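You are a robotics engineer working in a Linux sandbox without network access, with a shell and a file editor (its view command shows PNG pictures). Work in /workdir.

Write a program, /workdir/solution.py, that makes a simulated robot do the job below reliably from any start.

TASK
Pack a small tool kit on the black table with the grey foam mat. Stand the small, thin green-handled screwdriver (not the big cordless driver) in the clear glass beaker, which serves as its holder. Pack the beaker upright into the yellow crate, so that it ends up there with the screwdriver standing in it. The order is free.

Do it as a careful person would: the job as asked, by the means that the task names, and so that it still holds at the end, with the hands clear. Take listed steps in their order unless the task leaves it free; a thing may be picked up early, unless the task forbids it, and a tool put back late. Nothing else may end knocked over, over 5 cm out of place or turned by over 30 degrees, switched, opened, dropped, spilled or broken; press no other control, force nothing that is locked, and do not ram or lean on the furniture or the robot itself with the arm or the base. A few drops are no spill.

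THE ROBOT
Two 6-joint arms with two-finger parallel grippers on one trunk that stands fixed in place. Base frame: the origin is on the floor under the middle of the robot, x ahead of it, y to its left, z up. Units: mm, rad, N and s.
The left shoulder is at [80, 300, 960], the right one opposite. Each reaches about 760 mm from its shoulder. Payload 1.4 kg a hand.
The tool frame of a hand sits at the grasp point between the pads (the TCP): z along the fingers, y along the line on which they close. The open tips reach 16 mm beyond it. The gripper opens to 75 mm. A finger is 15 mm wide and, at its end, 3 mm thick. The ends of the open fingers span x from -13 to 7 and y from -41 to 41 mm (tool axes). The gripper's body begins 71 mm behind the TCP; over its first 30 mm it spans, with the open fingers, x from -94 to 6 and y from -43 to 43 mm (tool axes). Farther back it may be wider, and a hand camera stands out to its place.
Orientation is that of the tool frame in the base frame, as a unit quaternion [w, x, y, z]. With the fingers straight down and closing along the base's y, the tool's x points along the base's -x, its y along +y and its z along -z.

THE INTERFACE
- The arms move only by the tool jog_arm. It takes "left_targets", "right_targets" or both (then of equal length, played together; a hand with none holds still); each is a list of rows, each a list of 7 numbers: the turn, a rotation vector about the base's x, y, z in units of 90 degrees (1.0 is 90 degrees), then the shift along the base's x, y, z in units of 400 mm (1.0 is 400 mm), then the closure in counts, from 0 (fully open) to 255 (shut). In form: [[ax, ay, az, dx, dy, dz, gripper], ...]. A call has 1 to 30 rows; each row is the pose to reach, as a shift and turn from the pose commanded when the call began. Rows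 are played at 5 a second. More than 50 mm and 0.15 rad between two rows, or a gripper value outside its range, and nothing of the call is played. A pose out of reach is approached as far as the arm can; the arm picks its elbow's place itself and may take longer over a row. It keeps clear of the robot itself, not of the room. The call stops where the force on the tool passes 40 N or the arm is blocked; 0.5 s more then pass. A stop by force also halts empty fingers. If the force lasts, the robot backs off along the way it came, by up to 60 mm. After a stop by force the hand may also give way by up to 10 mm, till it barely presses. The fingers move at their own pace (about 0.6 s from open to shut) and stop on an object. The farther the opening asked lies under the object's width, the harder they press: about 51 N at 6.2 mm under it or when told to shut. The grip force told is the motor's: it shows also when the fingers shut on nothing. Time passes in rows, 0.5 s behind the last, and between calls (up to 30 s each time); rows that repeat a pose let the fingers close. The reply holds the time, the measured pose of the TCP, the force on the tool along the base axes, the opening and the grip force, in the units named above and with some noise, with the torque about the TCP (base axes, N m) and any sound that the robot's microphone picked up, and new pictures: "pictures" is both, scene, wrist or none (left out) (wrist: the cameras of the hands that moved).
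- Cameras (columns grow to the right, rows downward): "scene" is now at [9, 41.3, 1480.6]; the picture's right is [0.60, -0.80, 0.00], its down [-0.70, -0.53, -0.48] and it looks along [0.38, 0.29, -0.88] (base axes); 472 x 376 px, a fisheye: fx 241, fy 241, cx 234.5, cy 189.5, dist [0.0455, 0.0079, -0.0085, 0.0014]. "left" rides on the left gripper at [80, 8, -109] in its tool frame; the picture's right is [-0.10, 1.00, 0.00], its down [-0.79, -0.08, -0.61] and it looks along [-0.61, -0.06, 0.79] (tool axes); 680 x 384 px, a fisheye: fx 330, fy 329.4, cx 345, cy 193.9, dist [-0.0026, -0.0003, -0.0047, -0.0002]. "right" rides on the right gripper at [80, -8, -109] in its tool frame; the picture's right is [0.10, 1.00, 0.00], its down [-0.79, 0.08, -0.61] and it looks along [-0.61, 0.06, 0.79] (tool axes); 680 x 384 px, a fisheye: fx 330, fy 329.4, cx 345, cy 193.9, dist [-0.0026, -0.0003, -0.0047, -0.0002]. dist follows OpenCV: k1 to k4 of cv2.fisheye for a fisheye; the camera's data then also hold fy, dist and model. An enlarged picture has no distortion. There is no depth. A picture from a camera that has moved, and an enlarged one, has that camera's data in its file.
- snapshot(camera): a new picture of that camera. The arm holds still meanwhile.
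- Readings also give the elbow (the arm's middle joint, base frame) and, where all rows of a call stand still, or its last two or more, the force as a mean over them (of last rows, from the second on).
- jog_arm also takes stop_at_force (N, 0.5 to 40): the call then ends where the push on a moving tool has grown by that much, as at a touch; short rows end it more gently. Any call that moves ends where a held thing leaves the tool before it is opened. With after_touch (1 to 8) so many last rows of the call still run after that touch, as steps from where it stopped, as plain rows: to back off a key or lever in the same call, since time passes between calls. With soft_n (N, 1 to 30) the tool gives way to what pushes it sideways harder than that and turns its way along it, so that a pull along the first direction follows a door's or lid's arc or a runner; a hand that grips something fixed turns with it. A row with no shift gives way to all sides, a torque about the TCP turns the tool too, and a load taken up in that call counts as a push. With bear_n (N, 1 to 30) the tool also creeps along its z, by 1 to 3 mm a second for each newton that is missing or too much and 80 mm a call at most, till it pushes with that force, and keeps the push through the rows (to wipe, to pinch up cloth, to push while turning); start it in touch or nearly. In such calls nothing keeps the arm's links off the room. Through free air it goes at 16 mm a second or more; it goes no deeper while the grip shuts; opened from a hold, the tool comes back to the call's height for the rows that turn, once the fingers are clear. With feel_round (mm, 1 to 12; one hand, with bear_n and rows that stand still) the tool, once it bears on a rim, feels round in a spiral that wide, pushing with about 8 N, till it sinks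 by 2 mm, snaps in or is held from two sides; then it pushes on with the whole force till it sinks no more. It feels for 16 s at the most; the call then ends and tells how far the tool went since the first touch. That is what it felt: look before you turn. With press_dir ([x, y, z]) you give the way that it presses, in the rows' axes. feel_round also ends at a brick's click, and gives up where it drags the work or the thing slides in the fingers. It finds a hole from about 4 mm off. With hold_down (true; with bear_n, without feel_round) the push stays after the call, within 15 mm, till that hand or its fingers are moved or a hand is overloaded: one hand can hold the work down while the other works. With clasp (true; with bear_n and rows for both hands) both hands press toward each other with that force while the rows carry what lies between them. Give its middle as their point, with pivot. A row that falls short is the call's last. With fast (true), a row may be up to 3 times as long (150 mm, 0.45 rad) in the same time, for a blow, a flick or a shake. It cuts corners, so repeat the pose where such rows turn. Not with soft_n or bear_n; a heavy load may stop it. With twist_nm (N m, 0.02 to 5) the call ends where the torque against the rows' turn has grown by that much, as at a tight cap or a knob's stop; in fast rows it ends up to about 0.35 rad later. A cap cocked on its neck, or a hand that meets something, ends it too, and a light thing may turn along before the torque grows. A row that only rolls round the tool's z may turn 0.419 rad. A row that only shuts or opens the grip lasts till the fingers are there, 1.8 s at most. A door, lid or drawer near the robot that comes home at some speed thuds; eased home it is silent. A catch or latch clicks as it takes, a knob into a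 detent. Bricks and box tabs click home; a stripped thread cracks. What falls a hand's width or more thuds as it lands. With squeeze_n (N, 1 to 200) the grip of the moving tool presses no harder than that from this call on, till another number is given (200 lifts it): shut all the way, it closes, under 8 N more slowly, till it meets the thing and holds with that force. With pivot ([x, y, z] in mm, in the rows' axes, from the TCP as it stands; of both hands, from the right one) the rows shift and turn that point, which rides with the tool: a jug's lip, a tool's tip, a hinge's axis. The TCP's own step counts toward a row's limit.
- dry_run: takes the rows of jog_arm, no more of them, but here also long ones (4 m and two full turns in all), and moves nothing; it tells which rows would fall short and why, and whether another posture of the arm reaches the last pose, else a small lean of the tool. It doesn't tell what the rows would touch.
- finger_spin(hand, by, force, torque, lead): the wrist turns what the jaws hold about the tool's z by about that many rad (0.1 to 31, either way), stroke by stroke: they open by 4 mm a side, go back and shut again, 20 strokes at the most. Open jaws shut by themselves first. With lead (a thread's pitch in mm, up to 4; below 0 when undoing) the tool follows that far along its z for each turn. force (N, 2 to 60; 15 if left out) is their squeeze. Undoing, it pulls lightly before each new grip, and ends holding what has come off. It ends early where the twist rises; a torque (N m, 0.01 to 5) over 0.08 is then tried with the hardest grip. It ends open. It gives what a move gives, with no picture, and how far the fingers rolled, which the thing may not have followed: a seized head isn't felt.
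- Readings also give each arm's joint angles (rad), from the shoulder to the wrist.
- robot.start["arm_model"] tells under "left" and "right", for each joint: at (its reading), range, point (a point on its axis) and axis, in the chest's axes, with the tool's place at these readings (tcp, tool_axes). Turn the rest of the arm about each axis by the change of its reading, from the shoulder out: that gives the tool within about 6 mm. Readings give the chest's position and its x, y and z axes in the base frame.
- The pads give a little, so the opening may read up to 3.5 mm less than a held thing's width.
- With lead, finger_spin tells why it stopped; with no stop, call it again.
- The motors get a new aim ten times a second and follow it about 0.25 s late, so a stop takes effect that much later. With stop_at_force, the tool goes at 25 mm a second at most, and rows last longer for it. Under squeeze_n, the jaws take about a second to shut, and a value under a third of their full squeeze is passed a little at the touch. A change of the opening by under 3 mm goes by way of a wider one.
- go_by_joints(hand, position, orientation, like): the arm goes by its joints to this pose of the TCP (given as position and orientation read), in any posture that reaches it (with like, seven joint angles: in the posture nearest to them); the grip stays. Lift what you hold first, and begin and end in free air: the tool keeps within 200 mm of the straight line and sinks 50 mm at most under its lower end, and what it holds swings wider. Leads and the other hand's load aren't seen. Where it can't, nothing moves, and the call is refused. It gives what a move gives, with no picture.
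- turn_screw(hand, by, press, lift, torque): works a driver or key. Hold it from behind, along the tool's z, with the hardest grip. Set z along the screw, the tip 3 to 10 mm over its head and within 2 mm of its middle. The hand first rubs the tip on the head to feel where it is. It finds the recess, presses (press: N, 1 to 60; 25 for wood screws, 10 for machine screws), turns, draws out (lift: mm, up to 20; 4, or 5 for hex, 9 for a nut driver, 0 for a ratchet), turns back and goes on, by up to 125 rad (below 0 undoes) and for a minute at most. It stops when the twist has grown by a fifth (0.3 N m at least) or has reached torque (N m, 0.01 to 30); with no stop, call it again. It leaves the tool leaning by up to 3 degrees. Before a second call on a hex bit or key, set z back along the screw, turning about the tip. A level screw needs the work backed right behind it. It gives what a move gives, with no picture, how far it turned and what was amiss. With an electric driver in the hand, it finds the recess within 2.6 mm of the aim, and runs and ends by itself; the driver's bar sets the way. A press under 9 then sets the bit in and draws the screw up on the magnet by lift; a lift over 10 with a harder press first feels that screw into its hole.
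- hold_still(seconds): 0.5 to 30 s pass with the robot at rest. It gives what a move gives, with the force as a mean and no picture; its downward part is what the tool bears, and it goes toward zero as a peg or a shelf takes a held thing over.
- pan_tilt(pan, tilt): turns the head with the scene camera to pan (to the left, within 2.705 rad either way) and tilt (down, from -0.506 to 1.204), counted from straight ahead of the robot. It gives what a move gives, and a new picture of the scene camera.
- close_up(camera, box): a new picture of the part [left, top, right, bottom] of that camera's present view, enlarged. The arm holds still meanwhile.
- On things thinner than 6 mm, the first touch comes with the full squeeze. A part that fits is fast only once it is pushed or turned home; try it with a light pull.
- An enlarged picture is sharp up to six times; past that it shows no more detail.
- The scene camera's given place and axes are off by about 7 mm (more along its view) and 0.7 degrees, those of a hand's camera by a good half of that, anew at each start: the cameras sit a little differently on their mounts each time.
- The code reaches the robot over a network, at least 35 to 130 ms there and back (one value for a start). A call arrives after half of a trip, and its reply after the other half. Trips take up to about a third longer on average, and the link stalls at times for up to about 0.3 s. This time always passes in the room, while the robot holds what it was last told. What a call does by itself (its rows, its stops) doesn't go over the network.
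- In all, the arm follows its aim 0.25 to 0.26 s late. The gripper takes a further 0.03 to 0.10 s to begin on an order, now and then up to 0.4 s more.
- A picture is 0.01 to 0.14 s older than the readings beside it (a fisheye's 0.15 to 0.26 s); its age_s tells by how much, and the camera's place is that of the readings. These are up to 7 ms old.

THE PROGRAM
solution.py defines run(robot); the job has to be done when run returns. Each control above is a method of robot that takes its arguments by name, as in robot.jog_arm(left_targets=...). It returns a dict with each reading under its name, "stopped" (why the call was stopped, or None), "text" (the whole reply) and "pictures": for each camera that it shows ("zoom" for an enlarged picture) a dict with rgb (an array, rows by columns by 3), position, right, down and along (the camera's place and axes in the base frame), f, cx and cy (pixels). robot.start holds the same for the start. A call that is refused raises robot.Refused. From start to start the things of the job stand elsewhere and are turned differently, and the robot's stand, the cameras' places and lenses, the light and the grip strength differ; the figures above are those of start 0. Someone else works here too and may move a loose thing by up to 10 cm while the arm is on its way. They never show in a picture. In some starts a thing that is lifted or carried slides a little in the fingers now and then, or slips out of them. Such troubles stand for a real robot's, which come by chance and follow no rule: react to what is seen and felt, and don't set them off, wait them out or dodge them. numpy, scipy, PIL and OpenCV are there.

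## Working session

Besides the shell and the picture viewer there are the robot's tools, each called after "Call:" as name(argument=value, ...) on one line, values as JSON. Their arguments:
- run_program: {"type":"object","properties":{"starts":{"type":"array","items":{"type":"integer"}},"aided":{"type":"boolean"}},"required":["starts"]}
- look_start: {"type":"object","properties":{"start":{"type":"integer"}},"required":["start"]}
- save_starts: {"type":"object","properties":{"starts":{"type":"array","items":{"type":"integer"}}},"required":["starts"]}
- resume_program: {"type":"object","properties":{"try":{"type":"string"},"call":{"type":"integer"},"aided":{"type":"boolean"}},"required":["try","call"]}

Start 0 reads:
time_s: 0.0
left_position: [397.4, 302.0, 884.3]
left_orientation: [0.001, 0.001, 1.0, 0.004]
left_contact_force: [-1.1, 0.3, -0.1]
left_torque: [0.01, 0.01, 0.01]
left_grip_width: 75.1
left_gripper_force: 0.1
left_joint angles: [-0.002, 0.466, 0.0, 1.63, 1.042, 1.58, -0.003]
left_elbow: [199.0, 300.0, 1196.1]
right_position: [396.9, -300.1, 883.5]
right_orientation: [0.0, -0.001, 1.0, 0.004]
right_contact_force: [0.4, -0.7, 0.2]
right_torque: [0.01, -0.03, 0.03]
right_grip_width: 75.1
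right_gripper_force: 0.0
right_joint angles: [-0.003, 0.468, 0.0, 1.632, 1.042, 1.564, -0.005]
right_elbow: [199.2, -299.9, 1196.2]
chest position: [-0.1, 0.0, 960.1]
chest axes: [[1.0, 0.0, 0.0], [0.0, 1.0, 0.0], [0.0, 0.0, 1.0]]
head pan, tilt: [0.646, 1.075]
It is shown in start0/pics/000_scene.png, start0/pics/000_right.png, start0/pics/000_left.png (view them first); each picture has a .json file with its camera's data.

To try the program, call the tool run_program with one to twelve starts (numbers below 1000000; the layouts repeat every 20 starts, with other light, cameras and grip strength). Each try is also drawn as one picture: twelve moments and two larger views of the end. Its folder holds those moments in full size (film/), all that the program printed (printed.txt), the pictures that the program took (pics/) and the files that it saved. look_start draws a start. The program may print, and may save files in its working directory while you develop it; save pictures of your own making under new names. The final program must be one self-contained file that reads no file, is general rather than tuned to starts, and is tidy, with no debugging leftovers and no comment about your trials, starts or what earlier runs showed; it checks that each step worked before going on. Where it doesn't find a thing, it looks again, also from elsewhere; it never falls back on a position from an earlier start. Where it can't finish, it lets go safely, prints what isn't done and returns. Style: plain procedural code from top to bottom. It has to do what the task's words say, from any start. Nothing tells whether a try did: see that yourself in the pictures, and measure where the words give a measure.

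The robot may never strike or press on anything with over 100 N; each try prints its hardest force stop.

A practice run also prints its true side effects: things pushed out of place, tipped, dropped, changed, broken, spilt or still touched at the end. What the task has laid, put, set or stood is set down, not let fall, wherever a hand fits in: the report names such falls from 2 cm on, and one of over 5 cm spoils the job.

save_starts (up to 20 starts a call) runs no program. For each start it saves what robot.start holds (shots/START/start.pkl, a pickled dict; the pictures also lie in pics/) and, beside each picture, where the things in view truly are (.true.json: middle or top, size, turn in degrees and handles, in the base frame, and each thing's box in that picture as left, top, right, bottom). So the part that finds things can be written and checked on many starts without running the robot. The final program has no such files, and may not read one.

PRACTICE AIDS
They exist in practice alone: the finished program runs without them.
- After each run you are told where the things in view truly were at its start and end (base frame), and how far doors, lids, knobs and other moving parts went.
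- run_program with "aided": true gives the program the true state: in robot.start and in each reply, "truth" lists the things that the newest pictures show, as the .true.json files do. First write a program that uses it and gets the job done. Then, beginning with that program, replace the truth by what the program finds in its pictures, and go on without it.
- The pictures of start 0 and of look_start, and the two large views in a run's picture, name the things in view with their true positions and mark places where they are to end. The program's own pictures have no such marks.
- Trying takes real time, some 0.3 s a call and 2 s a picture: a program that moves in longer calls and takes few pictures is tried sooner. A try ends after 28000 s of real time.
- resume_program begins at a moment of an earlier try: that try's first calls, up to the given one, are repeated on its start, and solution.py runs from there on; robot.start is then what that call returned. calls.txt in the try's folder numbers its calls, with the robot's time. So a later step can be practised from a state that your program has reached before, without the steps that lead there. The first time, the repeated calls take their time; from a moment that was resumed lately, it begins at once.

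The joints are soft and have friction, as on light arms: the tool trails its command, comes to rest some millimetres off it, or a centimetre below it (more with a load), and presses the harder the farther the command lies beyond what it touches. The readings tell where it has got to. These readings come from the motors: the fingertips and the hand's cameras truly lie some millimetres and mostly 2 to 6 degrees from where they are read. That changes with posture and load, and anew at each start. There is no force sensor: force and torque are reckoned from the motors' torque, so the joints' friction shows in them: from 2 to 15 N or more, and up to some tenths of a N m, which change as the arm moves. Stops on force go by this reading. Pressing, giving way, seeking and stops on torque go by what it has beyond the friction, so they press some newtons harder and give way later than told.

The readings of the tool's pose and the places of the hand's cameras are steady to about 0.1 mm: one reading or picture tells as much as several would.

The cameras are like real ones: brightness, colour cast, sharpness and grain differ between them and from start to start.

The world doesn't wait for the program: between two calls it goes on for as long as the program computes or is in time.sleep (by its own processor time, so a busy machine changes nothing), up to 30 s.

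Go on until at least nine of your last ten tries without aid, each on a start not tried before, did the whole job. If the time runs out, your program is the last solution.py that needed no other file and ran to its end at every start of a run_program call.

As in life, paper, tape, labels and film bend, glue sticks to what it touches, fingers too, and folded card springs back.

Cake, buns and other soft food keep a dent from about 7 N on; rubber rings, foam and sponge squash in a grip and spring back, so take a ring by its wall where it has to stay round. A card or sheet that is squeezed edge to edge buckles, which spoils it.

```bash
cd /workdir; ls -laR . | head -50; cat start0/pics/*.json; nproc; free -g; python3 -c "import cv2, numpy, scipy; print(cv2.__version__, numpy.__version__, scipy.__version__)"; python3 --version; pip list 2>/dev/null
```

```text
.:
total 16
drwxr-xr-x  4 agent agent 4096 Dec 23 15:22 .
drwxr-xr-x 22 root  root  4096 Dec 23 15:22 ..
drwxr-xr-x  2 agent agent 4096 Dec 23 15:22 pics
drwxr-xr-x  3 agent agent 4096 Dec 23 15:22 start0

./pics:
total 8
drwxr-xr-x 2 agent agent 4096 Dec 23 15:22 .
drwxr-xr-x 4 agent agent 4096 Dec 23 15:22 ..

./start0:
total 12
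drwxr-xr-x 3 agent agent 4096 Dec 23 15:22 .
drwxr-xr-x 4 agent agent 4096 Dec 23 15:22 ..
drwxr-xr-x 2 agent agent 4096 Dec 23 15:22 pics

./start0/pics:
total 900
drwxr-xr-x 2 agent agent   4096 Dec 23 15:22 .
drwxr-xr-x 3 agent agent   4096 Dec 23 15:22 ..
-rw-r--r-- 1 agent agent    273 Jan  1  1970 000_left.json
-rw-r--r-- 1 agent agent 313583 Jan  1  1970 000_left.png
-rw-r--r-- 1 agent agent    274 Jan  1  1970 000_right.json
-rw-r--r-- 1 agent agent 295452 Jan  1  1970 000_right.png
-rw-r--r-- 1 agent agent    269 Jan  1  1970 000_scene.json
-rw-r--r-- 1 agent agent 286333 Jan  1  1970 000_scene.png
{"position": [318.4, 308.5, 993.9], "right": [0.0973, 0.9952, 0.0072], "down": [0.7857, -0.0812, 0.6133], "along": [0.611, -0.054, -0.7898], "f": 330.0, "cx": 345.0, "cy": 193.9, "fy": 329.4, "dist": [-0.0026, -0.0003, -0.0047, -0.0002], "model": "fisheye", "age_s": 0.194}{"position": [317.1, -309.4, 994.1], "right": [-0.1015, 0.9948, 0.0058], "down": [0.786, 0.0767, 0.6133], "along": [0.6098, 0.0668, -0.7898], "f": 330.0, "cx": 345.0, "cy": 193.9, "fy": 329.4, "dist": [-0.0026, -0.0003, -0.0047, -0.0002], "model": "fisheye", "age_s": 0.222}{"position": [9.0, 41.3, 1480.6], "right": [0.6012, -0.7991, 0.0], "down": [-0.7026, -0.5286, -0.4764], "along": [0.3807, 0.2864, -0.8793], "f": 241.0, "cx": 234.5, "cy": 189.5, "fy": 241.0, "dist": [0.0455, 0.0079, -0.0085, 0.0014], "model": "fisheye", "age_s": 0.218}2
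               total        used        free      shared  buff/cache   available
Mem:               3           0           3           0           0           3
Swap:              0           0           0
4.12.0 2.3.5 1.16.1
Python 3.13.15
```

View /workdir/start0/pics/000_scene.png

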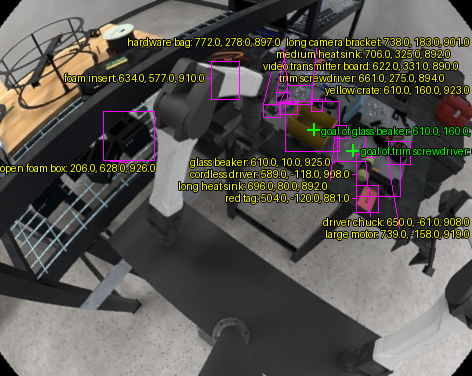

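View /workdir/start0/pics/000_left.png

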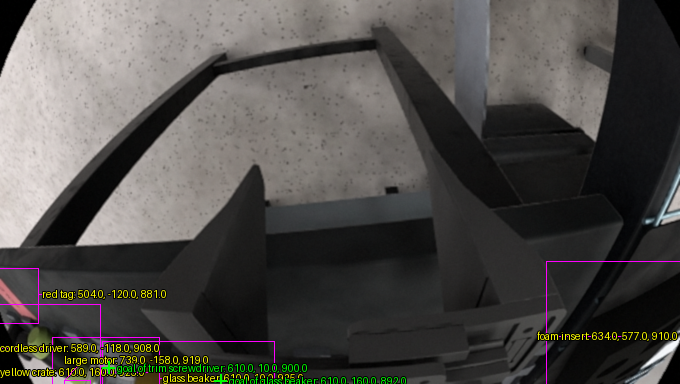

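View /workdir/start0/pics/000_right.png

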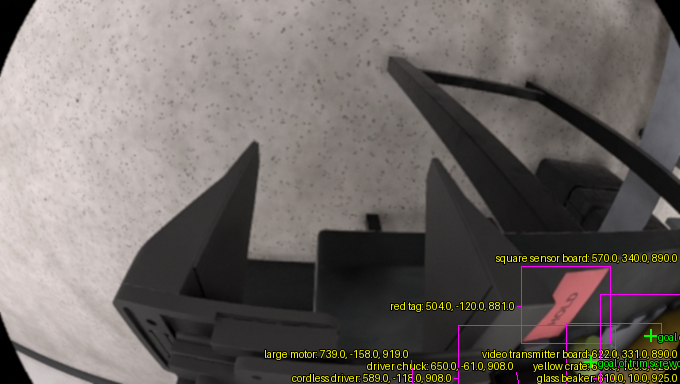

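Call:
save_starts(starts=[0,1,2,3,4,5,6,7,8,9,10,11,12,13,14,15,16,17,18,19])

```text
shots/0: start.pkl, pics/000_scene.true.json, pics/000_right.true.json, pics/000_left.true.json
shots/1: start.pkl, pics/000_scene.true.json, pics/000_right.true.json, pics/000_left.true.json
shots/2: start.pkl, pics/000_scene.true.json, pics/000_right.true.json, pics/000_left.true.json
shots/3: start.pkl, pics/000_scene.true.json, pics/000_right.true.json, pics/000_left.true.json
shots/4: start.pkl, pics/000_scene.true.json, pics/000_right.true.json, pics/000_left.true.json
shots/5: start.pkl, pics/000_scene.true.json, pics/000_right.true.json, pics/000_left.true.json
shots/6: start.pkl, pics/000_scene.true.json, pics/000_right.true.json, pics/000_left.true.json
shots/7: start.pkl, pics/000_scene.true.json, pics/000_right.true.json, pics/000_left.true.json
shots/8: start.pkl, pics/000_scene.true.json, pics/000_right.true.json, pics/000_left.true.json
shots/9: start.pkl, pics/000_scene.true.json, pics/000_right.true.json, pics/000_left.true.json
shots/10: start.pkl, pics/000_scene.true.json, pics/000_right.true.json, pics/000_left.true.json
shots/11: start.pkl, pics/000_scene.true.json, pics/000_right.true.json, pics/000_left.true.json
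shots/12: start.pkl, pics/000_scene.true.json, pics/000_right.true.json, pics/000_left.true.json
shots/13: start.pkl, pics/000_scene.true.json, pics/000_right.true.json, pics/000_left.true.json
shots/14: start.pkl, pics/000_scene.true.json, pics/000_right.true.json, pics/000_left.true.json
shots/15: start.pkl, pics/000_scene.true.json, pics/000_right.true.json, pics/000_left.true.json
shots/16: start.pkl, pics/000_scene.true.json, pics/000_right.true.json, pics/000_left.true.json
shots/17: start.pkl, pics/000_scene.true.json, pics/000_right.true.json, pics/000_left.true.json
shots/18: start.pkl, pics/000_scene.true.json, pics/000_right.true.json, pics/000_left.true.json
shots/19: start.pkl, pics/000_scene.true.json, pics/000_right.true.json, pics/000_left.true.json
```

Call:
look_start(start=1)

```text
time_s: 0.0
left_position: [399.7, 297.3, 885.5]
left_orientation: [0.005, 0.005, 1.0, -0.004]
left_contact_force: [0.6, 0.5, -0.4]
left_torque: [-0.04, 0.01, 0.01]
left_grip_width: 75.0
left_gripper_force: 0.1
left_joint angles: [0.005, 0.466, 0.0, 1.625, 1.04, 1.564, -0.003]
left_elbow: [199.1, 299.1, 1196.0]
right_position: [398.3, -303.2, 884.6]
right_orientation: [0.003, 0.0, 1.0, -0.004]
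right_contact_force: [-0.3, 0.5, 0.4]
right_torque: [-0.04, -0.01, 0.0]
right_grip_width: 75.0
right_gripper_force: 0.2
right_joint angles: [-0.005, 0.466, 0.0, 1.628, 1.04, 1.58, -0.003]
right_elbow: [199.0, -300.9, 1196.1]
chest position: [0.0, -0.1, 960.0]
chest axes: [[1.0, 0.0, 0.0], [0.0, 1.0, 0.0], [0.0, 0.0, 1.0]]
head pan, tilt: [0.438, 0.997]
pictures: runs/002_start1/pics/000_scene.png, runs/002_start1/pics/000_right.png, runs/002_start1/pics/000_left.png
```

```bash
cd /workdir; cat shots/0/pics/000_scene.true.json; echo; ls shots/0/pics; python3 -c "
import pickle
d=pickle.load(open('shots/0/start.pkl','rb'))
for k,v in d.items():
    if k=='pictures':
        for c,p in v.items(): print(c,{a:(b if a!='rgb' else b.shape) for a,b in p.items()})
    else: print(k,repr(v))
"
```

```text
{"time_s": 0.0, "things": [{"name": "trim screwdriver", "centre": [661.0, 275.0, 894.0], "size": [88.0, 12.0, 14.0], "yaw": 164.0, "tilt": 30, "foot_top_z": [885.0, 903.0], "box": [279, 103, 297, 114]}, {"name": "glass beaker", "centre": [610.0, 10.0, 925.0], "size": [60.0, 58.0, 75.0], "yaw": -113.0, "tilt": 0, "foot_top_z": [888.0, 963.0], "box": [337, 132, 365, 161]}, {"name": "yellow crate", "top": [610.0, 160.0, 892.0], "size": [102.0, 132.0], "yaw": 180.0}, {"name": "square sensor board", "centre": [570.0, 340.0, 890.0], "size": [40.0, 40.0, 4.0], "yaw": 180.0, "tilt": 0, "foot_top_z": [888.0, 892.0]}, {"name": "red tag", "centre": [504.0, -120.0, 881.0], "corners": [[461.0, -145.0, 880.0], [546.0, -145.0, 880.0], [546.0, -95.0, 880.0], [461.0, -95.0, 880.0]], "top_z": 882.0, "own_corners": [[546.0, -95.0, 880.0], [461.0, -95.0, 880.0], [461.0, -145.0, 880.0], [546.0, -145.0, 880.0]], "lies_open": 1.0, "box": [356, 185, 378, 212]}, {"name": "video transmitter board", "centre":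 [622.0, 331.0, 890.0], "size": [70.0, 40.0, 4.0], "yaw": -100.0, "tilt": 0, "foot_top_z": [888.0, 892.0], "box": [263, 104, 280, 117]}, {"name": "yellow crate", "centre": [610.0, 160.0, 923.0], "size": [110.0, 140.0, 70.0], "yaw": 180.0, "tilt": 0, "foot_top_z": [888.0, 958.0], "box": [285, 101, 339, 151]}, {"name": "cordless driver", "centre": [589.0, -118.0, 908.0], "size": [100.0, 145.0, 40.0], "yaw": 4.0, "tilt": 0, "foot_top_z": [887.0, 928.0], "box": [356, 154, 400, 196]}, {"name": "medium heat sink", "centre": [706.0, 325.0, 892.0], "size": [60.0, 18.0, 9.0], "yaw": 165.0, "tilt": 0, "foot_top_z": [888.0, 897.0], "box": [276, 92, 290, 102]}, {"name": "driver chuck", "centre": [650.0, -61.0, 908.0], "moves": "turns", "axis": [1.0, 0.07, 0.0], "pivot": [650.0, -61.0, 908.0], "now": 0.0, "shut_open": [0.0, 360.0], "box": [365, 149, 375, 157]}, {"name": "foam insert", "centre": [634.0, 577.0, 910.0], "size": [180.0, 125.0, 40.0], "yaw": -168.0, "tilt": 0, "foot_top_z": [890.0, 930.0], "box": [211, 61, 239, 99]}, {"name": "long camera bracket", "centre": [738.0, 183.0, 901.0], "size": [60.0, 30.0, 26.0], "yaw": -130.0, "tilt": 0, "foot_top_z": [888.0, 914.0], "box": [311, 99, 322, 111]}, {"name": "large motor", "centre": [739.0, -158.0, 919.0], "size": [68.0, 68.0, 62.0], "yaw": -150.0, "tilt": 0, "foot_top_z": [888.0, 950.0], "box": [388, 141, 410, 164]}, {"name": "long heat sink", "centre": [696.0, 80.0, 892.0], "size": [70.0, 18.0, 9.0], "yaw": -120.0, "tilt": 0, "foot_top_z": [888.0, 897.0], "box": [334, 125, 346, 138]}, {"name": "hardware bag", "centre": [772.0, 278.0, 897.0], "size": [129.0, 59.0, 17.0], "yaw": -177.0, "tilt": 0, "foot_top_z": [888.0, 905.0], "box": [287, 85, 312, 106]}, {"name": "open foam box", "centre": [206.0, 628.0, 926.0], "size": [100.0,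 128.0, 76.0], "yaw": -179.0, "tilt": 0, "foot_top_z": [888.0, 964.0], "box": [103, 111, 154, 160]}]}
000_left.json
000_left.png
000_left.true.json
000_right.json
000_right.png
000_right.true.json
000_scene.json
000_scene.png
000_scene.true.json
stopped None
text 'time_s: 0.0\nleft_position: [397.4, 302.0, 884.3]\nleft_orientation: [0.001, 0.001, 1.0, 0.004]\nleft_contact_force: [-1.1, 0.3, -0.1]\nleft_torque: [0.01, 0.01, 0.01]\nleft_grip_width: 75.1\nleft_gripper_force: 0.1\nleft_joint angles: [-0.002, 0.466, 0.0, 1.63, 1.042, 1.58, -0.003]\nleft_elbow: [199.0, 300.0, 1196.1]\nright_position: [396.9, -300.1, 883.5]\nright_orientation: [0.0, -0.001, 1.0, 0.004]\nright_contact_force: [0.4, -0.7, 0.2]\nright_torque: [0.01, -0.03, 0.03]\nright_grip_width: 75.1\nright_gripper_force: 0.0\nright_joint angles: [-0.003, 0.468, 0.0, 1.632, 1.042, 1.564, -0.005]\nright_elbow: [199.2, -299.9, 1196.2]\nchest position: [-0.1, 0.0, 960.1]\nchest axes: [[1.0, 0.0, 0.0], [0.0, 1.0, 0.0], [0.0, 0.0, 1.0]]\nhead pan, tilt: [0.646, 1.075]'
time_s 0.0
left_position [397.4, 302.0, 884.3]
left_orientation [0.001, 0.001, 1.0, 0.004]
left_contact_force [-1.1, 0.3, -0.1]
left_torque [0.01, 0.01, 0.01]
left_grip_width 75.1
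left_gripper_force 0.1
left_joint angles [-0.002, 0.466, 0.0, 1.63, 1.042, 1.58, -0.003]
left_elbow [199.0, 300.0, 1196.1]
right_position [396.9, -300.1, 883.5]
right_orientation [0.0, -0.001, 1.0, 0.004]
right_contact_force [0.4, -0.7, 0.2]
right_torque [0.01, -0.03, 0.03]
right_grip_width 75.1
right_gripper_force 0.0
right_joint angles [-0.003, 0.468, 0.0, 1.632, 1.042, 1.564, -0.005]
right_elbow [199.2, -299.9, 1196.2]
chest position [-0.1, 0.0, 960.1]
chest axes [[1.0, 0.0, 0.0], [0.0, 1.0, 0.0], [0.0, 0.0, 1.0]]
head pan, tilt [0.646, 1.075]
scene {'position': array([   9. ,   41.3, 1480.6]), 'right': array([ 0.6012, -0.7991,  0.    ]), 'down': array([-0.7026, -0.5286, -0.4764]), 'along': array([ 0.3807,  0.2864, -0.8793]), 'f': 241.0, 'cx': 234.5, 'cy': 189.5, 'fy': 241.0, 'dist': array([ 0.0455,  0.0079, -0.0085,  0.0014]), 'model': 'fisheye', 'age_s': 0.218, 'rgb': (376, 472, 3)}
right {'position': array([ 317.1, -309.4,  994.1]), 'right': array([-0.1015,  0.9948,  0.0058]), 'down': array([0.786 , 0.0767, 0.6133]), 'along': array([ 0.6098,  0.0668, -0.7898]), 'f': 330.0, 'cx': 345.0, 'cy': 193.9, 'fy': 329.4, 'dist': array([-0.0026, -0.0003, -0.0047, -0.0002]), 'model': 'fisheye', 'age_s': 0.222, 'rgb': (384, 680, 3)}
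left {'position': array([318.4, 308.5, 993.9]), 'right': array([0.0973, 0.9952, 0.0072]), 'down': array([ 0.7857, -0.0812,  0.6133]), 'along': array([ 0.611 , -0.054 , -0.7898]), 'f': 330.0, 'cx': 345.0, 'cy': 193.9, 'fy': 329.4, 'dist': array([-0.0026, -0.0003, -0.0047, -0.0002]), 'model': 'fisheye', 'age_s': 0.194, 'rgb': (384, 680, 3)}
arm_model {'left': {'at': [-0.00157, 0.46653, 0.0, 1.62979, 1.04283, 1.579, -0.00349], 'range': [[-2.58309, 3.01942], [-1.53589, 2.05949], [0.0, 0.0], [0.03491, 3.05433], [-1.53589, 1.53589], [0.03491, 3.10669], [-2.05949, 2.05949]], 'point': [[60.0, 300.0, -40.9], [80.0, 300.0, 0.0], [80.0, 300.0, 0.0], [198.8, 300.2, 235.8], [440.8, 300.5, 164.8], [480.5, 300.6, 90.9], [441.1, 300.9, 55.5]], 'axis': [[0.0, 0.0, -1.0], [-0.0015, 1.0, 0.0], [0.0, 0.0, 0.0], [-0.0015, 1.0, 0.0], [-0.0015, 1.0, 0.0], [1.0, 0.0015, 0.0024], [-0.0024, -0.0082, 1.0]], 'slides': [False, False, False, False, False, False, False], 'tcp': [397.4, 302.0, -75.6], 'tool_axes': [[-1.0, 0.0021, -0.0024], [0.0021, 1.0, 0.0082], [0.0024, 0.0082, -1.0]]}, 'right': {'at': [-0.00314, 0.4674, 0.0, 1.63223, 1.04109, 1.56347, -0.00506], 'range': [[-2.58309, 3.01942], [-1.53589, 2.05949], [0.0, 0.0], [0.03491, 3.05433], [-1.53589, 1.53589], [0.03491, 3.10669], [-2.05949, 2.05949]], 'point': [[60.0, -300.0, -40.9], [80.0, -300.0, 0.0], [80.0, -300.0, 0.0], [198.9, -300.4, 235.7], [440.7, -301.2, 163.9], [480.3, -301.4, 89.9], [440.8, -301.0, 54.6]], 'axis': [[0.0, 0.0, 1.0], [0.0032, 1.0, 0.0], [0.0, 0.0, 0.0], [0.0032, 1.0, 0.0], [0.0032, 1.0, 0.0], [-1.0, 0.0032, -0.0008], [0.0009, 0.0073, -1.0]], 'slides': [False, False, False, False, False, False, False], 'tcp': [396.9, -300.1, -76.4], 'tool_axes': [[-1.0, -0.0018, -0.0009], [-0.0019, 1.0, 0.0073], [0.0009, 0.0073, -1.0]]}}
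```

View /workdir/runs/002_start1/pics/000_scene.png

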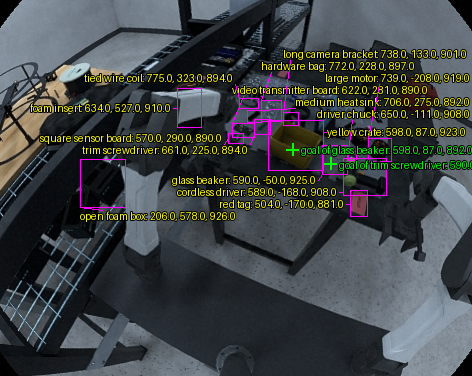

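```bash
cd /workdir; python3 -c "
import json,pickle
for s in range(20):
    t=json.load(open(f'shots/{s}/pics/000_scene.true.json'))['things']
    d=pickle.load(open(f'shots/{s}/start.pkl','rb'))
    out=[]
    for n in ['trim screwdriver','glass beaker','yellow crate','cordless driver','video transmitter board','long heat sink']:
        for x in t:
            if x['name']==n and 'centre' in x: out.append(f\"{n.split()[-1][:6]} {[int(a) for a in x['centre']]} {int(x['yaw'])} t{x['tilt']}\")
    print(s,' | '.join(out), d['head pan, tilt'] if 'head pan, tilt' in d else '', d['pictures']['scene']['f'])
"
python3 -c "
import pickle,cv2,numpy as np
ims=[]
for s in range(20):
    d=pickle.load(open(f'/workdir/shots/{s}/start.pkl','rb'))
    ims.append(d['pictures']['scene']['rgb'][:,:,::-1])
m=np.vstack([np.hstack(ims[i*4:i*4+4]) for i in range(3)])
cv2.imwrite('/workdir/pics/m.png',m)
cv2.imwrite('/workdir/pics/s0.png',cv2.resize(ims[0][40:240,220:472],None,fx=5,fy=5,interpolation=cv2.INTER_CUBIC))
"
```

```text
0 screwd [661, 275, 894] 164 t30 | beaker [610, 10, 925] -113 t0 | crate [610, 160, 923] 180 t0 | driver [589, -118, 908] 4 t0 | board [622, 331, 890] -100 t0 | sink [696, 80, 892] -120 t0 [0.646, 1.075] 241.0
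1 screwd [661, 225, 894] 164 t30 | beaker [590, -50, 925] 180 t0 | crate [598, 87, 923] -9 t0 | driver [589, -168, 908] 4 t0 | board [622, 281, 890] -100 t0 [0.438, 0.997] 241.0
2 screwd [661, 225, 894] 164 t30 | beaker [603, -39, 925] 149 t0 | crate [610, 110, 923] 180 t0 | driver [589, -168, 908] 4 t0 | board [622, 281, 890] -100 t0 [-0.215, 0.965] 241.0
3 screwd [661, 225, 894] 164 t30 | beaker [582, -22, 925] 130 t0 | crate [610, 110, 923] 180 t0 | driver [589, -168, 908] 4 t0 | board [622, 281, 890] -100 t0 [0.274, 0.574] 241.0
4 screwd [661, 225, 894] 164 t30 | beaker [644, -43, 925] -8 t0 | crate [610, 110, 923] 180 t0 | driver [589, -168, 908] 4 t0 | board [622, 281, 890] -100 t0 [-0.291, 1.014] 241.0
5 screwd [661, 225, 894] 164 t30 | beaker [631, -13, 925] -155 t0 | crate [610, 110, 923] 180 t0 | driver [589, -168, 908] 4 t0 | board [622, 281, 890] -100 t0 [-0.108, 1.124] 241.0
6 screwd [661, 225, 894] 164 t30 | beaker [609, -31, 925] 120 t0 | crate [610, 110, 923] 180 t0 | driver [589, -168, 908] 4 t0 | board [622, 281, 890] -100 t0 [-0.302, 1.056] 241.0
7 screwd [661, 225, 894] 164 t30 | beaker [600, -21, 925] -58 t0 | crate [610, 110, 923] 180 t0 | driver [589, -168, 908] 4 t0 | board [622, 281, 890] -100 t0 [0.41, 0.627] 241.0
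8 screwd [661, 225, 894] 164 t30 | beaker [605, -20, 925] -168 t0 | crate [610, 110, 923] 180 t0 | driver [589, -168, 908] 4 t0 | board [622, 281, 890] -100 t0 [0.613, 1.122] 241.0
9 screwd [661, 275, 894] 164 t30 | beaker [614, 36, 925] 109 t0 | crate [610, 160, 923] 180 t0 | driver [589, -118, 908] 4 t0 | board [622, 331, 890] -100 t0 | sink [696, 80, 892] -120 t0 [0.188, 0.539] 241.0
10 screwd [661, 225, 894] 164 t30 | beaker [597, -30, 925] 147 t0 | crate [612, 95, 923] 180 t0 | driver [589, -168, 908] 4 t0 | board [622, 281, 890] -100 t0 [0.155, 1.061] 241.0
11 screwd [661, 225, 894] 164 t30 | beaker [619, -20, 925] -32 t0 | crate [610, 110, 923] 180 t0 | driver [589, -168, 908] 4 t0 | board [622, 281, 890] -100 t0 [0.204, 1.007] 241.0
12 screwd [661, 225, 894] 164 t30 | beaker [602, -39, 925] 178 t0 | crate [610, 110, 923] 180 t0 | driver [589, -168, 908] 4 t0 | board [622, 281, 890] -100 t0 [-0.389, 1.063] 241.0
13 screwd [661, 275, 894] 164 t30 | beaker [632, 7, 925] 86 t0 | crate [591, 147, 923] -180 t0 | driver [589, -118, 908] 4 t0 | board [622, 331, 890] -100 t0 | sink [696, 80, 892] -120 t0 [0.328, 0.761] 241.0
14 screwd [661, 225, 894] 164 t30 | beaker [590, -34, 925] 23 t0 | crate [610, 110, 923] 180 t0 | driver [589, -168, 908] 4 t0 | board [622, 281, 890] -100 t0 [-0.017, 0.525] 241.0
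15 screwd [661, 275, 894] 164 t30 | beaker [583, 37, 925] -65 t0 | crate [610, 160, 923] 180 t0 | driver [589, -118, 908] 4 t0 | board [622, 331, 890] -100 t0 | sink [696, 80, 892] -120 t0 [0.248, 0.899] 241.0
16 screwd [661, 225, 894] 164 t30 | beaker [603, -16, 925] -8 t0 | crate [610, 110, 923] 180 t0 | driver [589, -168, 908] 4 t0 | board [622, 281, 890] -100 t0 [-0.141, 0.963] 241.0
17 screwd [661, 275, 894] 164 t30 | beaker [633, 10, 925] -176 t0 | crate [610, 160, 923] 180 t0 | driver [589, -118, 908] 4 t0 | board [622, 331, 890] -100 t0 | sink [696, 80, 892] -120 t0 [0.314, 0.599] 241.0
18 screwd [343, 591, 894] -151 t30 | beaker [462, 354, 925] 145 t0 | crate [382, 470, 923] 33 t0 | board [277, 604, 890] -55 t0 | sink [506, 478, 892] -75 t0 [0.815, 1.178] 241.0
19 screwd [661, 225, 894] 164 t30 | beaker [596, -21, 925] -34 t0 | crate [610, 110, 923] 180 t0 | driver [589, -168, 908] 4 t0 | board [622, 281, 890] -100 t0 [0.457, 0.579] 241.0
```

View /workdir/pics/m.png

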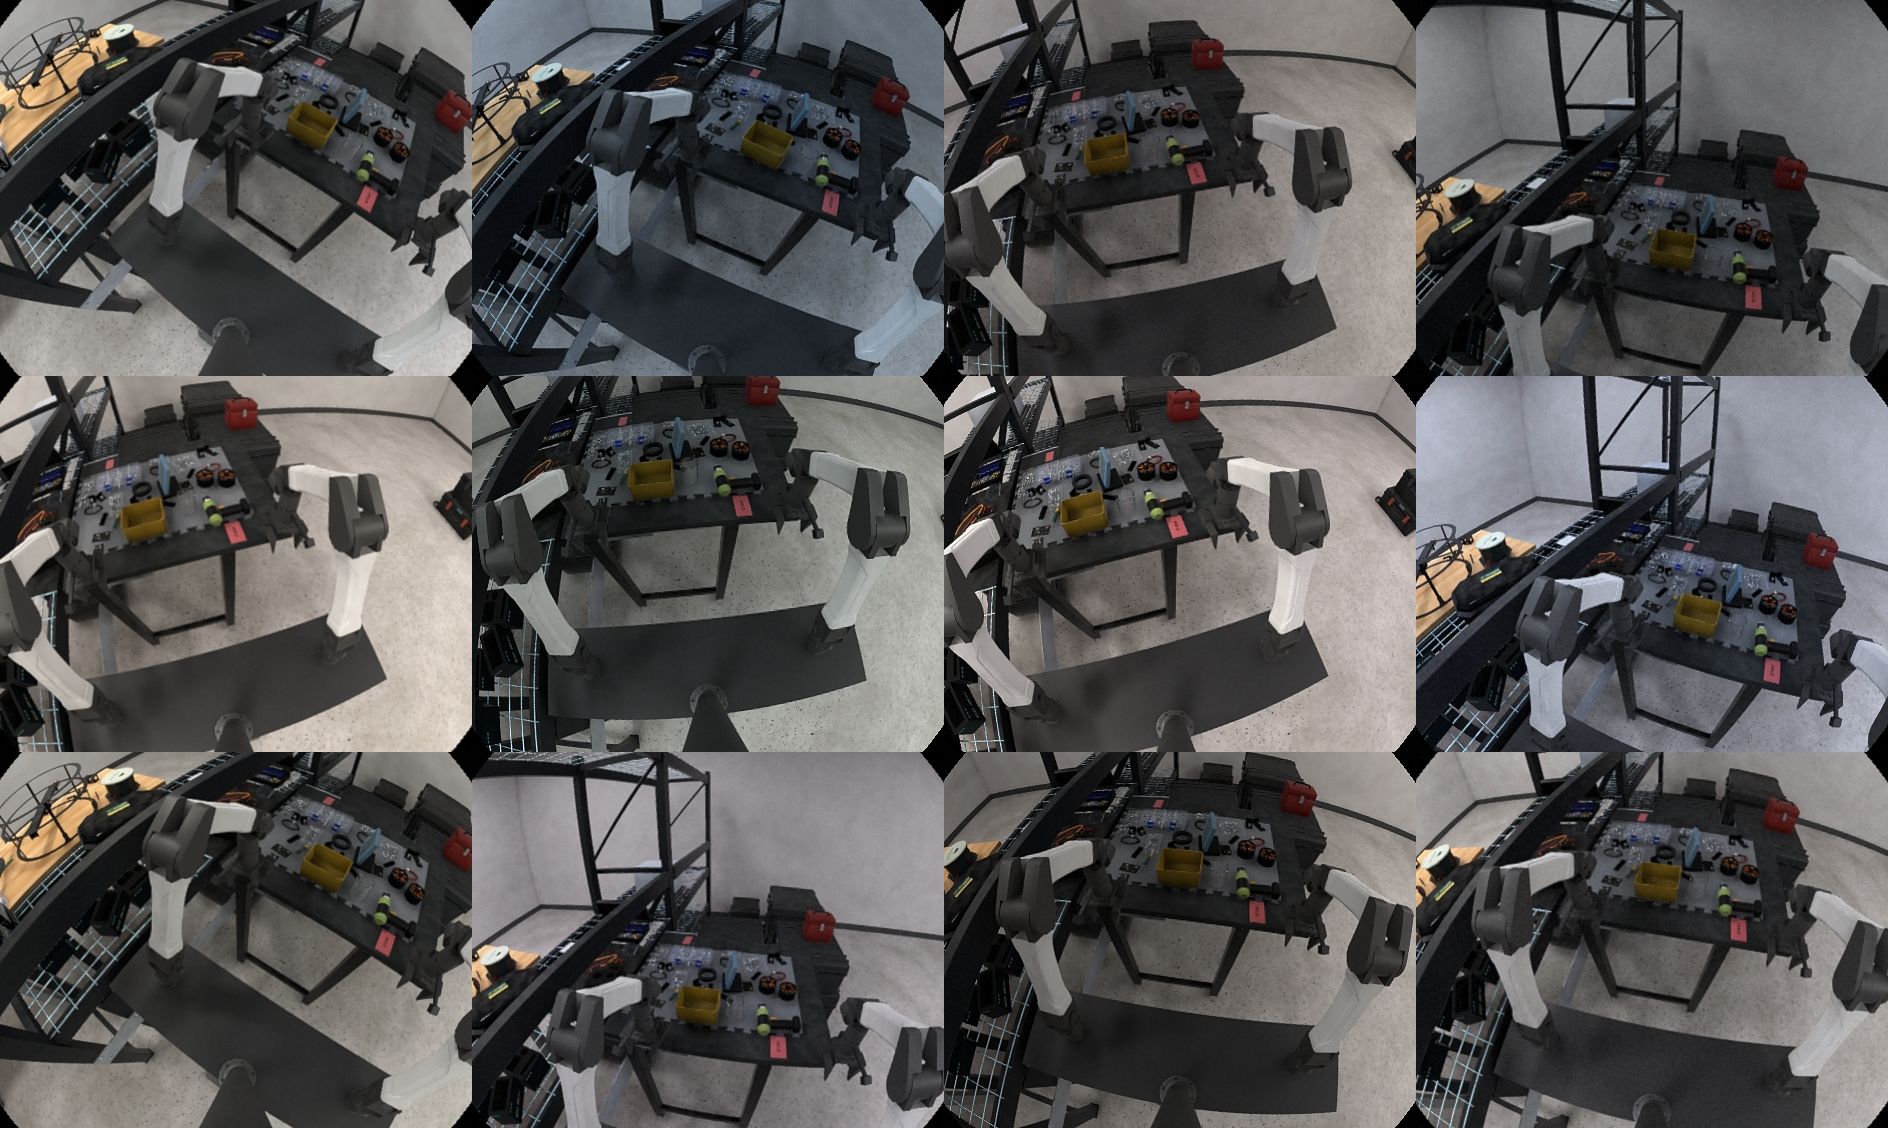

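View /workdir/pics/s0.png

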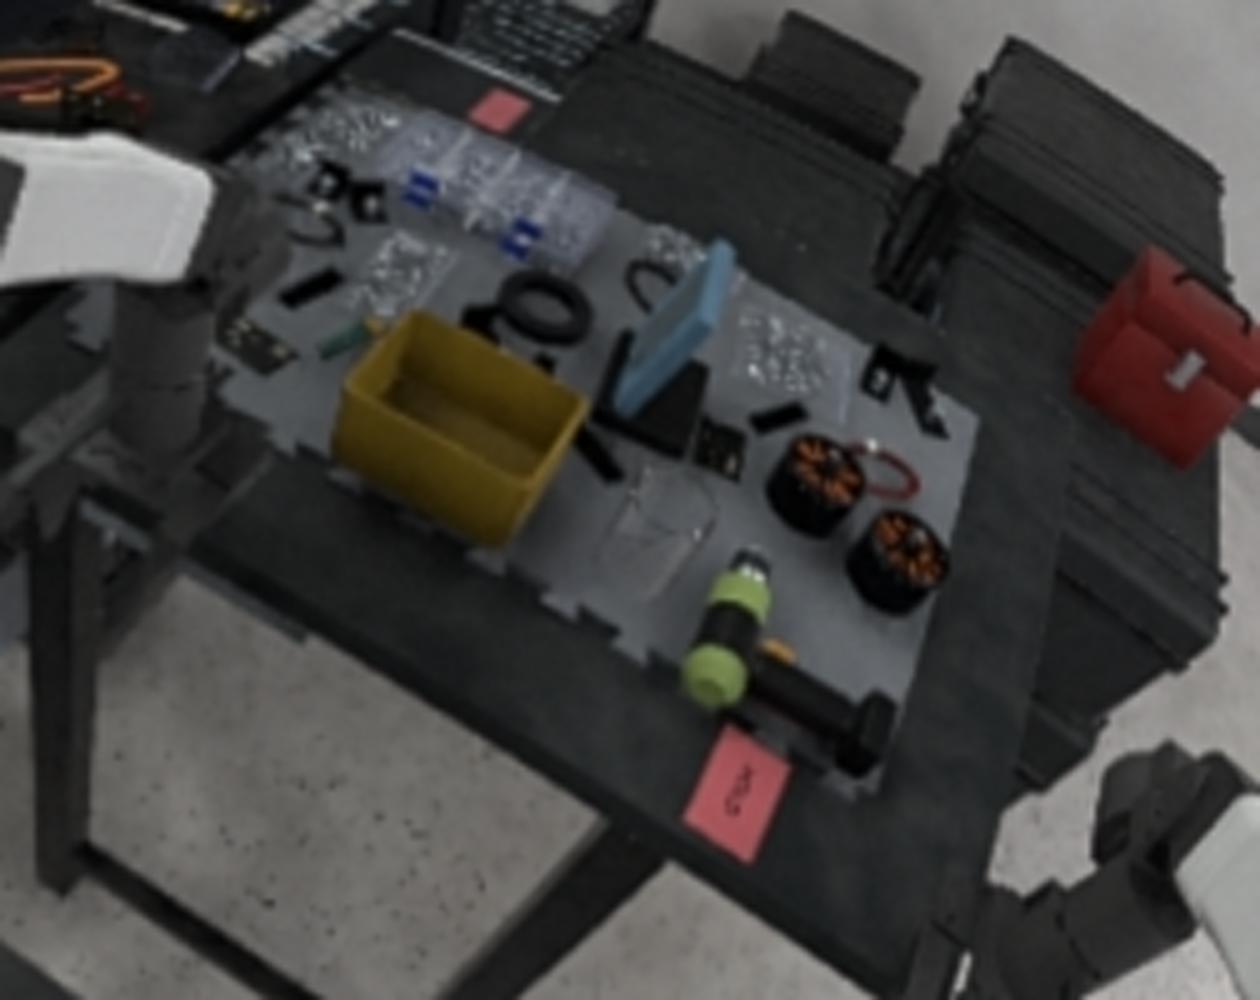

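```bash
cd /workdir; python3 -c "
import pickle,cv2,numpy as np,json
d=pickle.load(open(f'/workdir/shots/18/start.pkl','rb'))
print(d['text'])
cv2.imwrite('/workdir/pics/s18.png',cv2.resize(d['pictures']['scene']['rgb'][:,:,::-1],None,fx=3,fy=3,interpolation=cv2.INTER_CUBIC))
al={}
for s in range(20):
  for c in ['scene','left','right']:
    for t in json.load(open(f'shots/{s}/pics/000_{c}.true.json'))['things']:
        if s==18 and c=='scene' and 'centre' in t: print(t['name'],t['centre'],t.get('size'),t.get('yaw'))
for s in range(20):
    d=pickle.load(open(f'/workdir/shots/{s}/start.pkl','rb'))
    print(s,d['left_position'],d['right_position'],d['pictures']['left']['f'],d['pictures']['scene']['dist'])
"
cat > solution.py <<'E'
import numpy as np
def run(robot):
    r=robot.pan_tilt(pan=0.15,tilt=0.8)
    print(r['text'])
    for b in ([150,110,330,250],[190,150,270,215],[230,150,310,215],[160,140,240,205]):
        r=robot.close_up(camera='scene',box=b)
        p=r['pictures']
        print(r['text'], {c:{k:(v if k!='rgb' else v.shape) for k,v in q.items()} for c,q in p.items()})
    print([x for x in dir(robot) if not x.startswith('_')])
E
```

```text
time_s: 0.0
left_position: [158.6, 532.2, 984.5]
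left_orientation: [0.002, -0.001, 1.0, 0.0]
left_contact_force: [-0.6, 0.5, 0.2]
left_torque: [-0.04, -0.01, -0.03]
left_grip_width: 74.9
left_gripper_force: 0.1
left_joint angles: [-1.023, 0.0, 0.0, 1.808, 1.332, 1.567, -1.021]
left_elbow: [70.2, 317.2, 1224.1]
right_position: [398.6, -297.4, 884.7]
right_orientation: [0.003, -0.004, 1.0, 0.004]
right_contact_force: [-0.1, -0.3, 0.3]
right_torque: [-0.01, 0.04, -0.05]
right_grip_width: 74.9
right_gripper_force: 0.0
right_joint angles: [0.005, 0.468, 0.0, 1.627, 1.04, 1.564, -0.005]
right_elbow: [199.1, -299.0, 1195.9]
chest position: [-0.2, 0.0, 960.0]
chest axes: [[1.0, 0.0, 0.0], [0.0, 1.0, 0.0], [0.0, 0.0, 1.0]]
head pan, tilt: [0.815, 1.178]
trim screwdriver [343.0, 591.0, 894.0] [88.0, 12.0, 14.0] -151.0
glass beaker [462.0, 354.0, 925.0] [60.0, 58.0, 75.0] 145.0
square sensor board [234.0, 573.0, 890.0] [40.0, 40.0, 4.0] -135.0
video transmitter board [277.0, 604.0, 890.0] [70.0, 40.0, 4.0] -55.0
yellow crate [382.0, 470.0, 923.0] [110.0, 140.0, 70.0] 33.0
foam insert [111.0, 785.0, 910.0] [180.0, 125.0, 40.0] -123.0
tied wire coil [355.0, 741.0, 894.0] [88.0, 56.0, 12.0] -55.0
hardware bag [420.0, 672.0, 897.0] [129.0, 59.0, 17.0] -132.0
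long camera bracket [463.0, 581.0, 901.0] [60.0, 30.0, 26.0] -85.0
short camera bracket [419.0, 759.0, 901.0] [30.0, 30.0, 26.0] -95.0
long heat sink [506.0, 478.0, 892.0] [70.0, 18.0, 9.0] -75.0
tiny camera bracket [391.0, 790.0, 901.0] [25.0, 30.0, 26.0] -135.0
power board [221.0, 891.0, 923.0] [88.0, 70.0, 66.0] -115.0
grey foam mat [532.0, 576.0, 884.0] [472.0, 672.0, 8.0] -135.0
open foam box [-228.0, 519.0, 926.0] [100.0, 128.0, 76.0] -134.0
tape roll [529.0, 625.0, 895.0] [80.0, 80.0, 14.0] -135.0
0 [397.4, 302.0, 884.3] [396.9, -300.1, 883.5] 330.0 [ 0.0455  0.0079 -0.0085  0.0014]
1 [399.7, 297.3, 885.5] [398.3, -303.2, 884.6] 330.0 [ 0.0455  0.0079 -0.0085  0.0014]
2 [394.8, 299.8, 887.6] [397.3, -299.3, 884.2] 330.0 [ 0.0455  0.0079 -0.0085  0.0014]
3 [397.0, 299.8, 885.8] [398.5, -300.7, 884.8] 330.0 [ 0.0455  0.0079 -0.0085  0.0014]
4 [396.7, 299.7, 885.4] [398.2, -300.8, 884.5] 330.0 [ 0.0455  0.0079 -0.0085  0.0014]
5 [398.6, 297.2, 885.3] [395.5, -303.0, 884.4] 330.0 [ 0.0455  0.0079 -0.0085  0.0014]
6 [397.8, 299.3, 885.0] [399.0, -299.2, 884.2] 330.0 [ 0.0455  0.0079 -0.0085  0.0014]
7 [397.2, 299.3, 884.5] [396.5, -301.3, 884.2] 330.0 [ 0.0455  0.0079 -0.0085  0.0014]
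8 [396.8, 302.8, 885.2] [397.3, -299.1, 884.3] 330.0 [ 0.0455  0.0079 -0.0085  0.0014]
9 [399.2, 300.3, 885.3] [398.6, -302.5, 884.3] 330.0 [ 0.0455  0.0079 -0.0085  0.0014]
10 [397.4, 299.5, 885.7] [399.4, -299.9, 884.5] 330.0 [ 0.0455  0.0079 -0.0085  0.0014]
11 [396.9, 301.1, 885.2] [397.2, -302.6, 884.4] 330.0 [ 0.0455  0.0079 -0.0085  0.0014]
12 [397.9, 299.9, 885.1] [397.4, -302.7, 884.6] 330.0 [ 0.0455  0.0079 -0.0085  0.0014]
13 [397.4, 299.7, 885.8] [398.4, -298.9, 884.4] 330.0 [ 0.0455  0.0079 -0.0085  0.0014]
14 [396.4, 299.9, 884.9] [397.4, -300.5, 884.3] 330.0 [ 0.0455  0.0079 -0.0085  0.0014]
15 [399.1, 299.4, 886.2] [397.2, -300.2, 884.4] 330.0 [ 0.0455  0.0079 -0.0085  0.0014]
16 [397.2, 299.0, 887.2] [393.7, -299.0, 884.4] 330.0 [ 0.0455  0.0079 -0.0085  0.0014]
17 [396.9, 299.6, 885.2] [397.0, -298.4, 884.4] 330.0 [ 0.0455  0.0079 -0.0085  0.0014]
18 [158.6, 532.2, 984.5] [398.6, -297.4, 884.7] 330.0 [ 0.0455  0.0079 -0.0085  0.0014]
19 [397.7, 297.6, 885.5] [397.0, -302.7, 884.4] 330.0 [ 0.0455  0.0079 -0.0085  0.0014]
```

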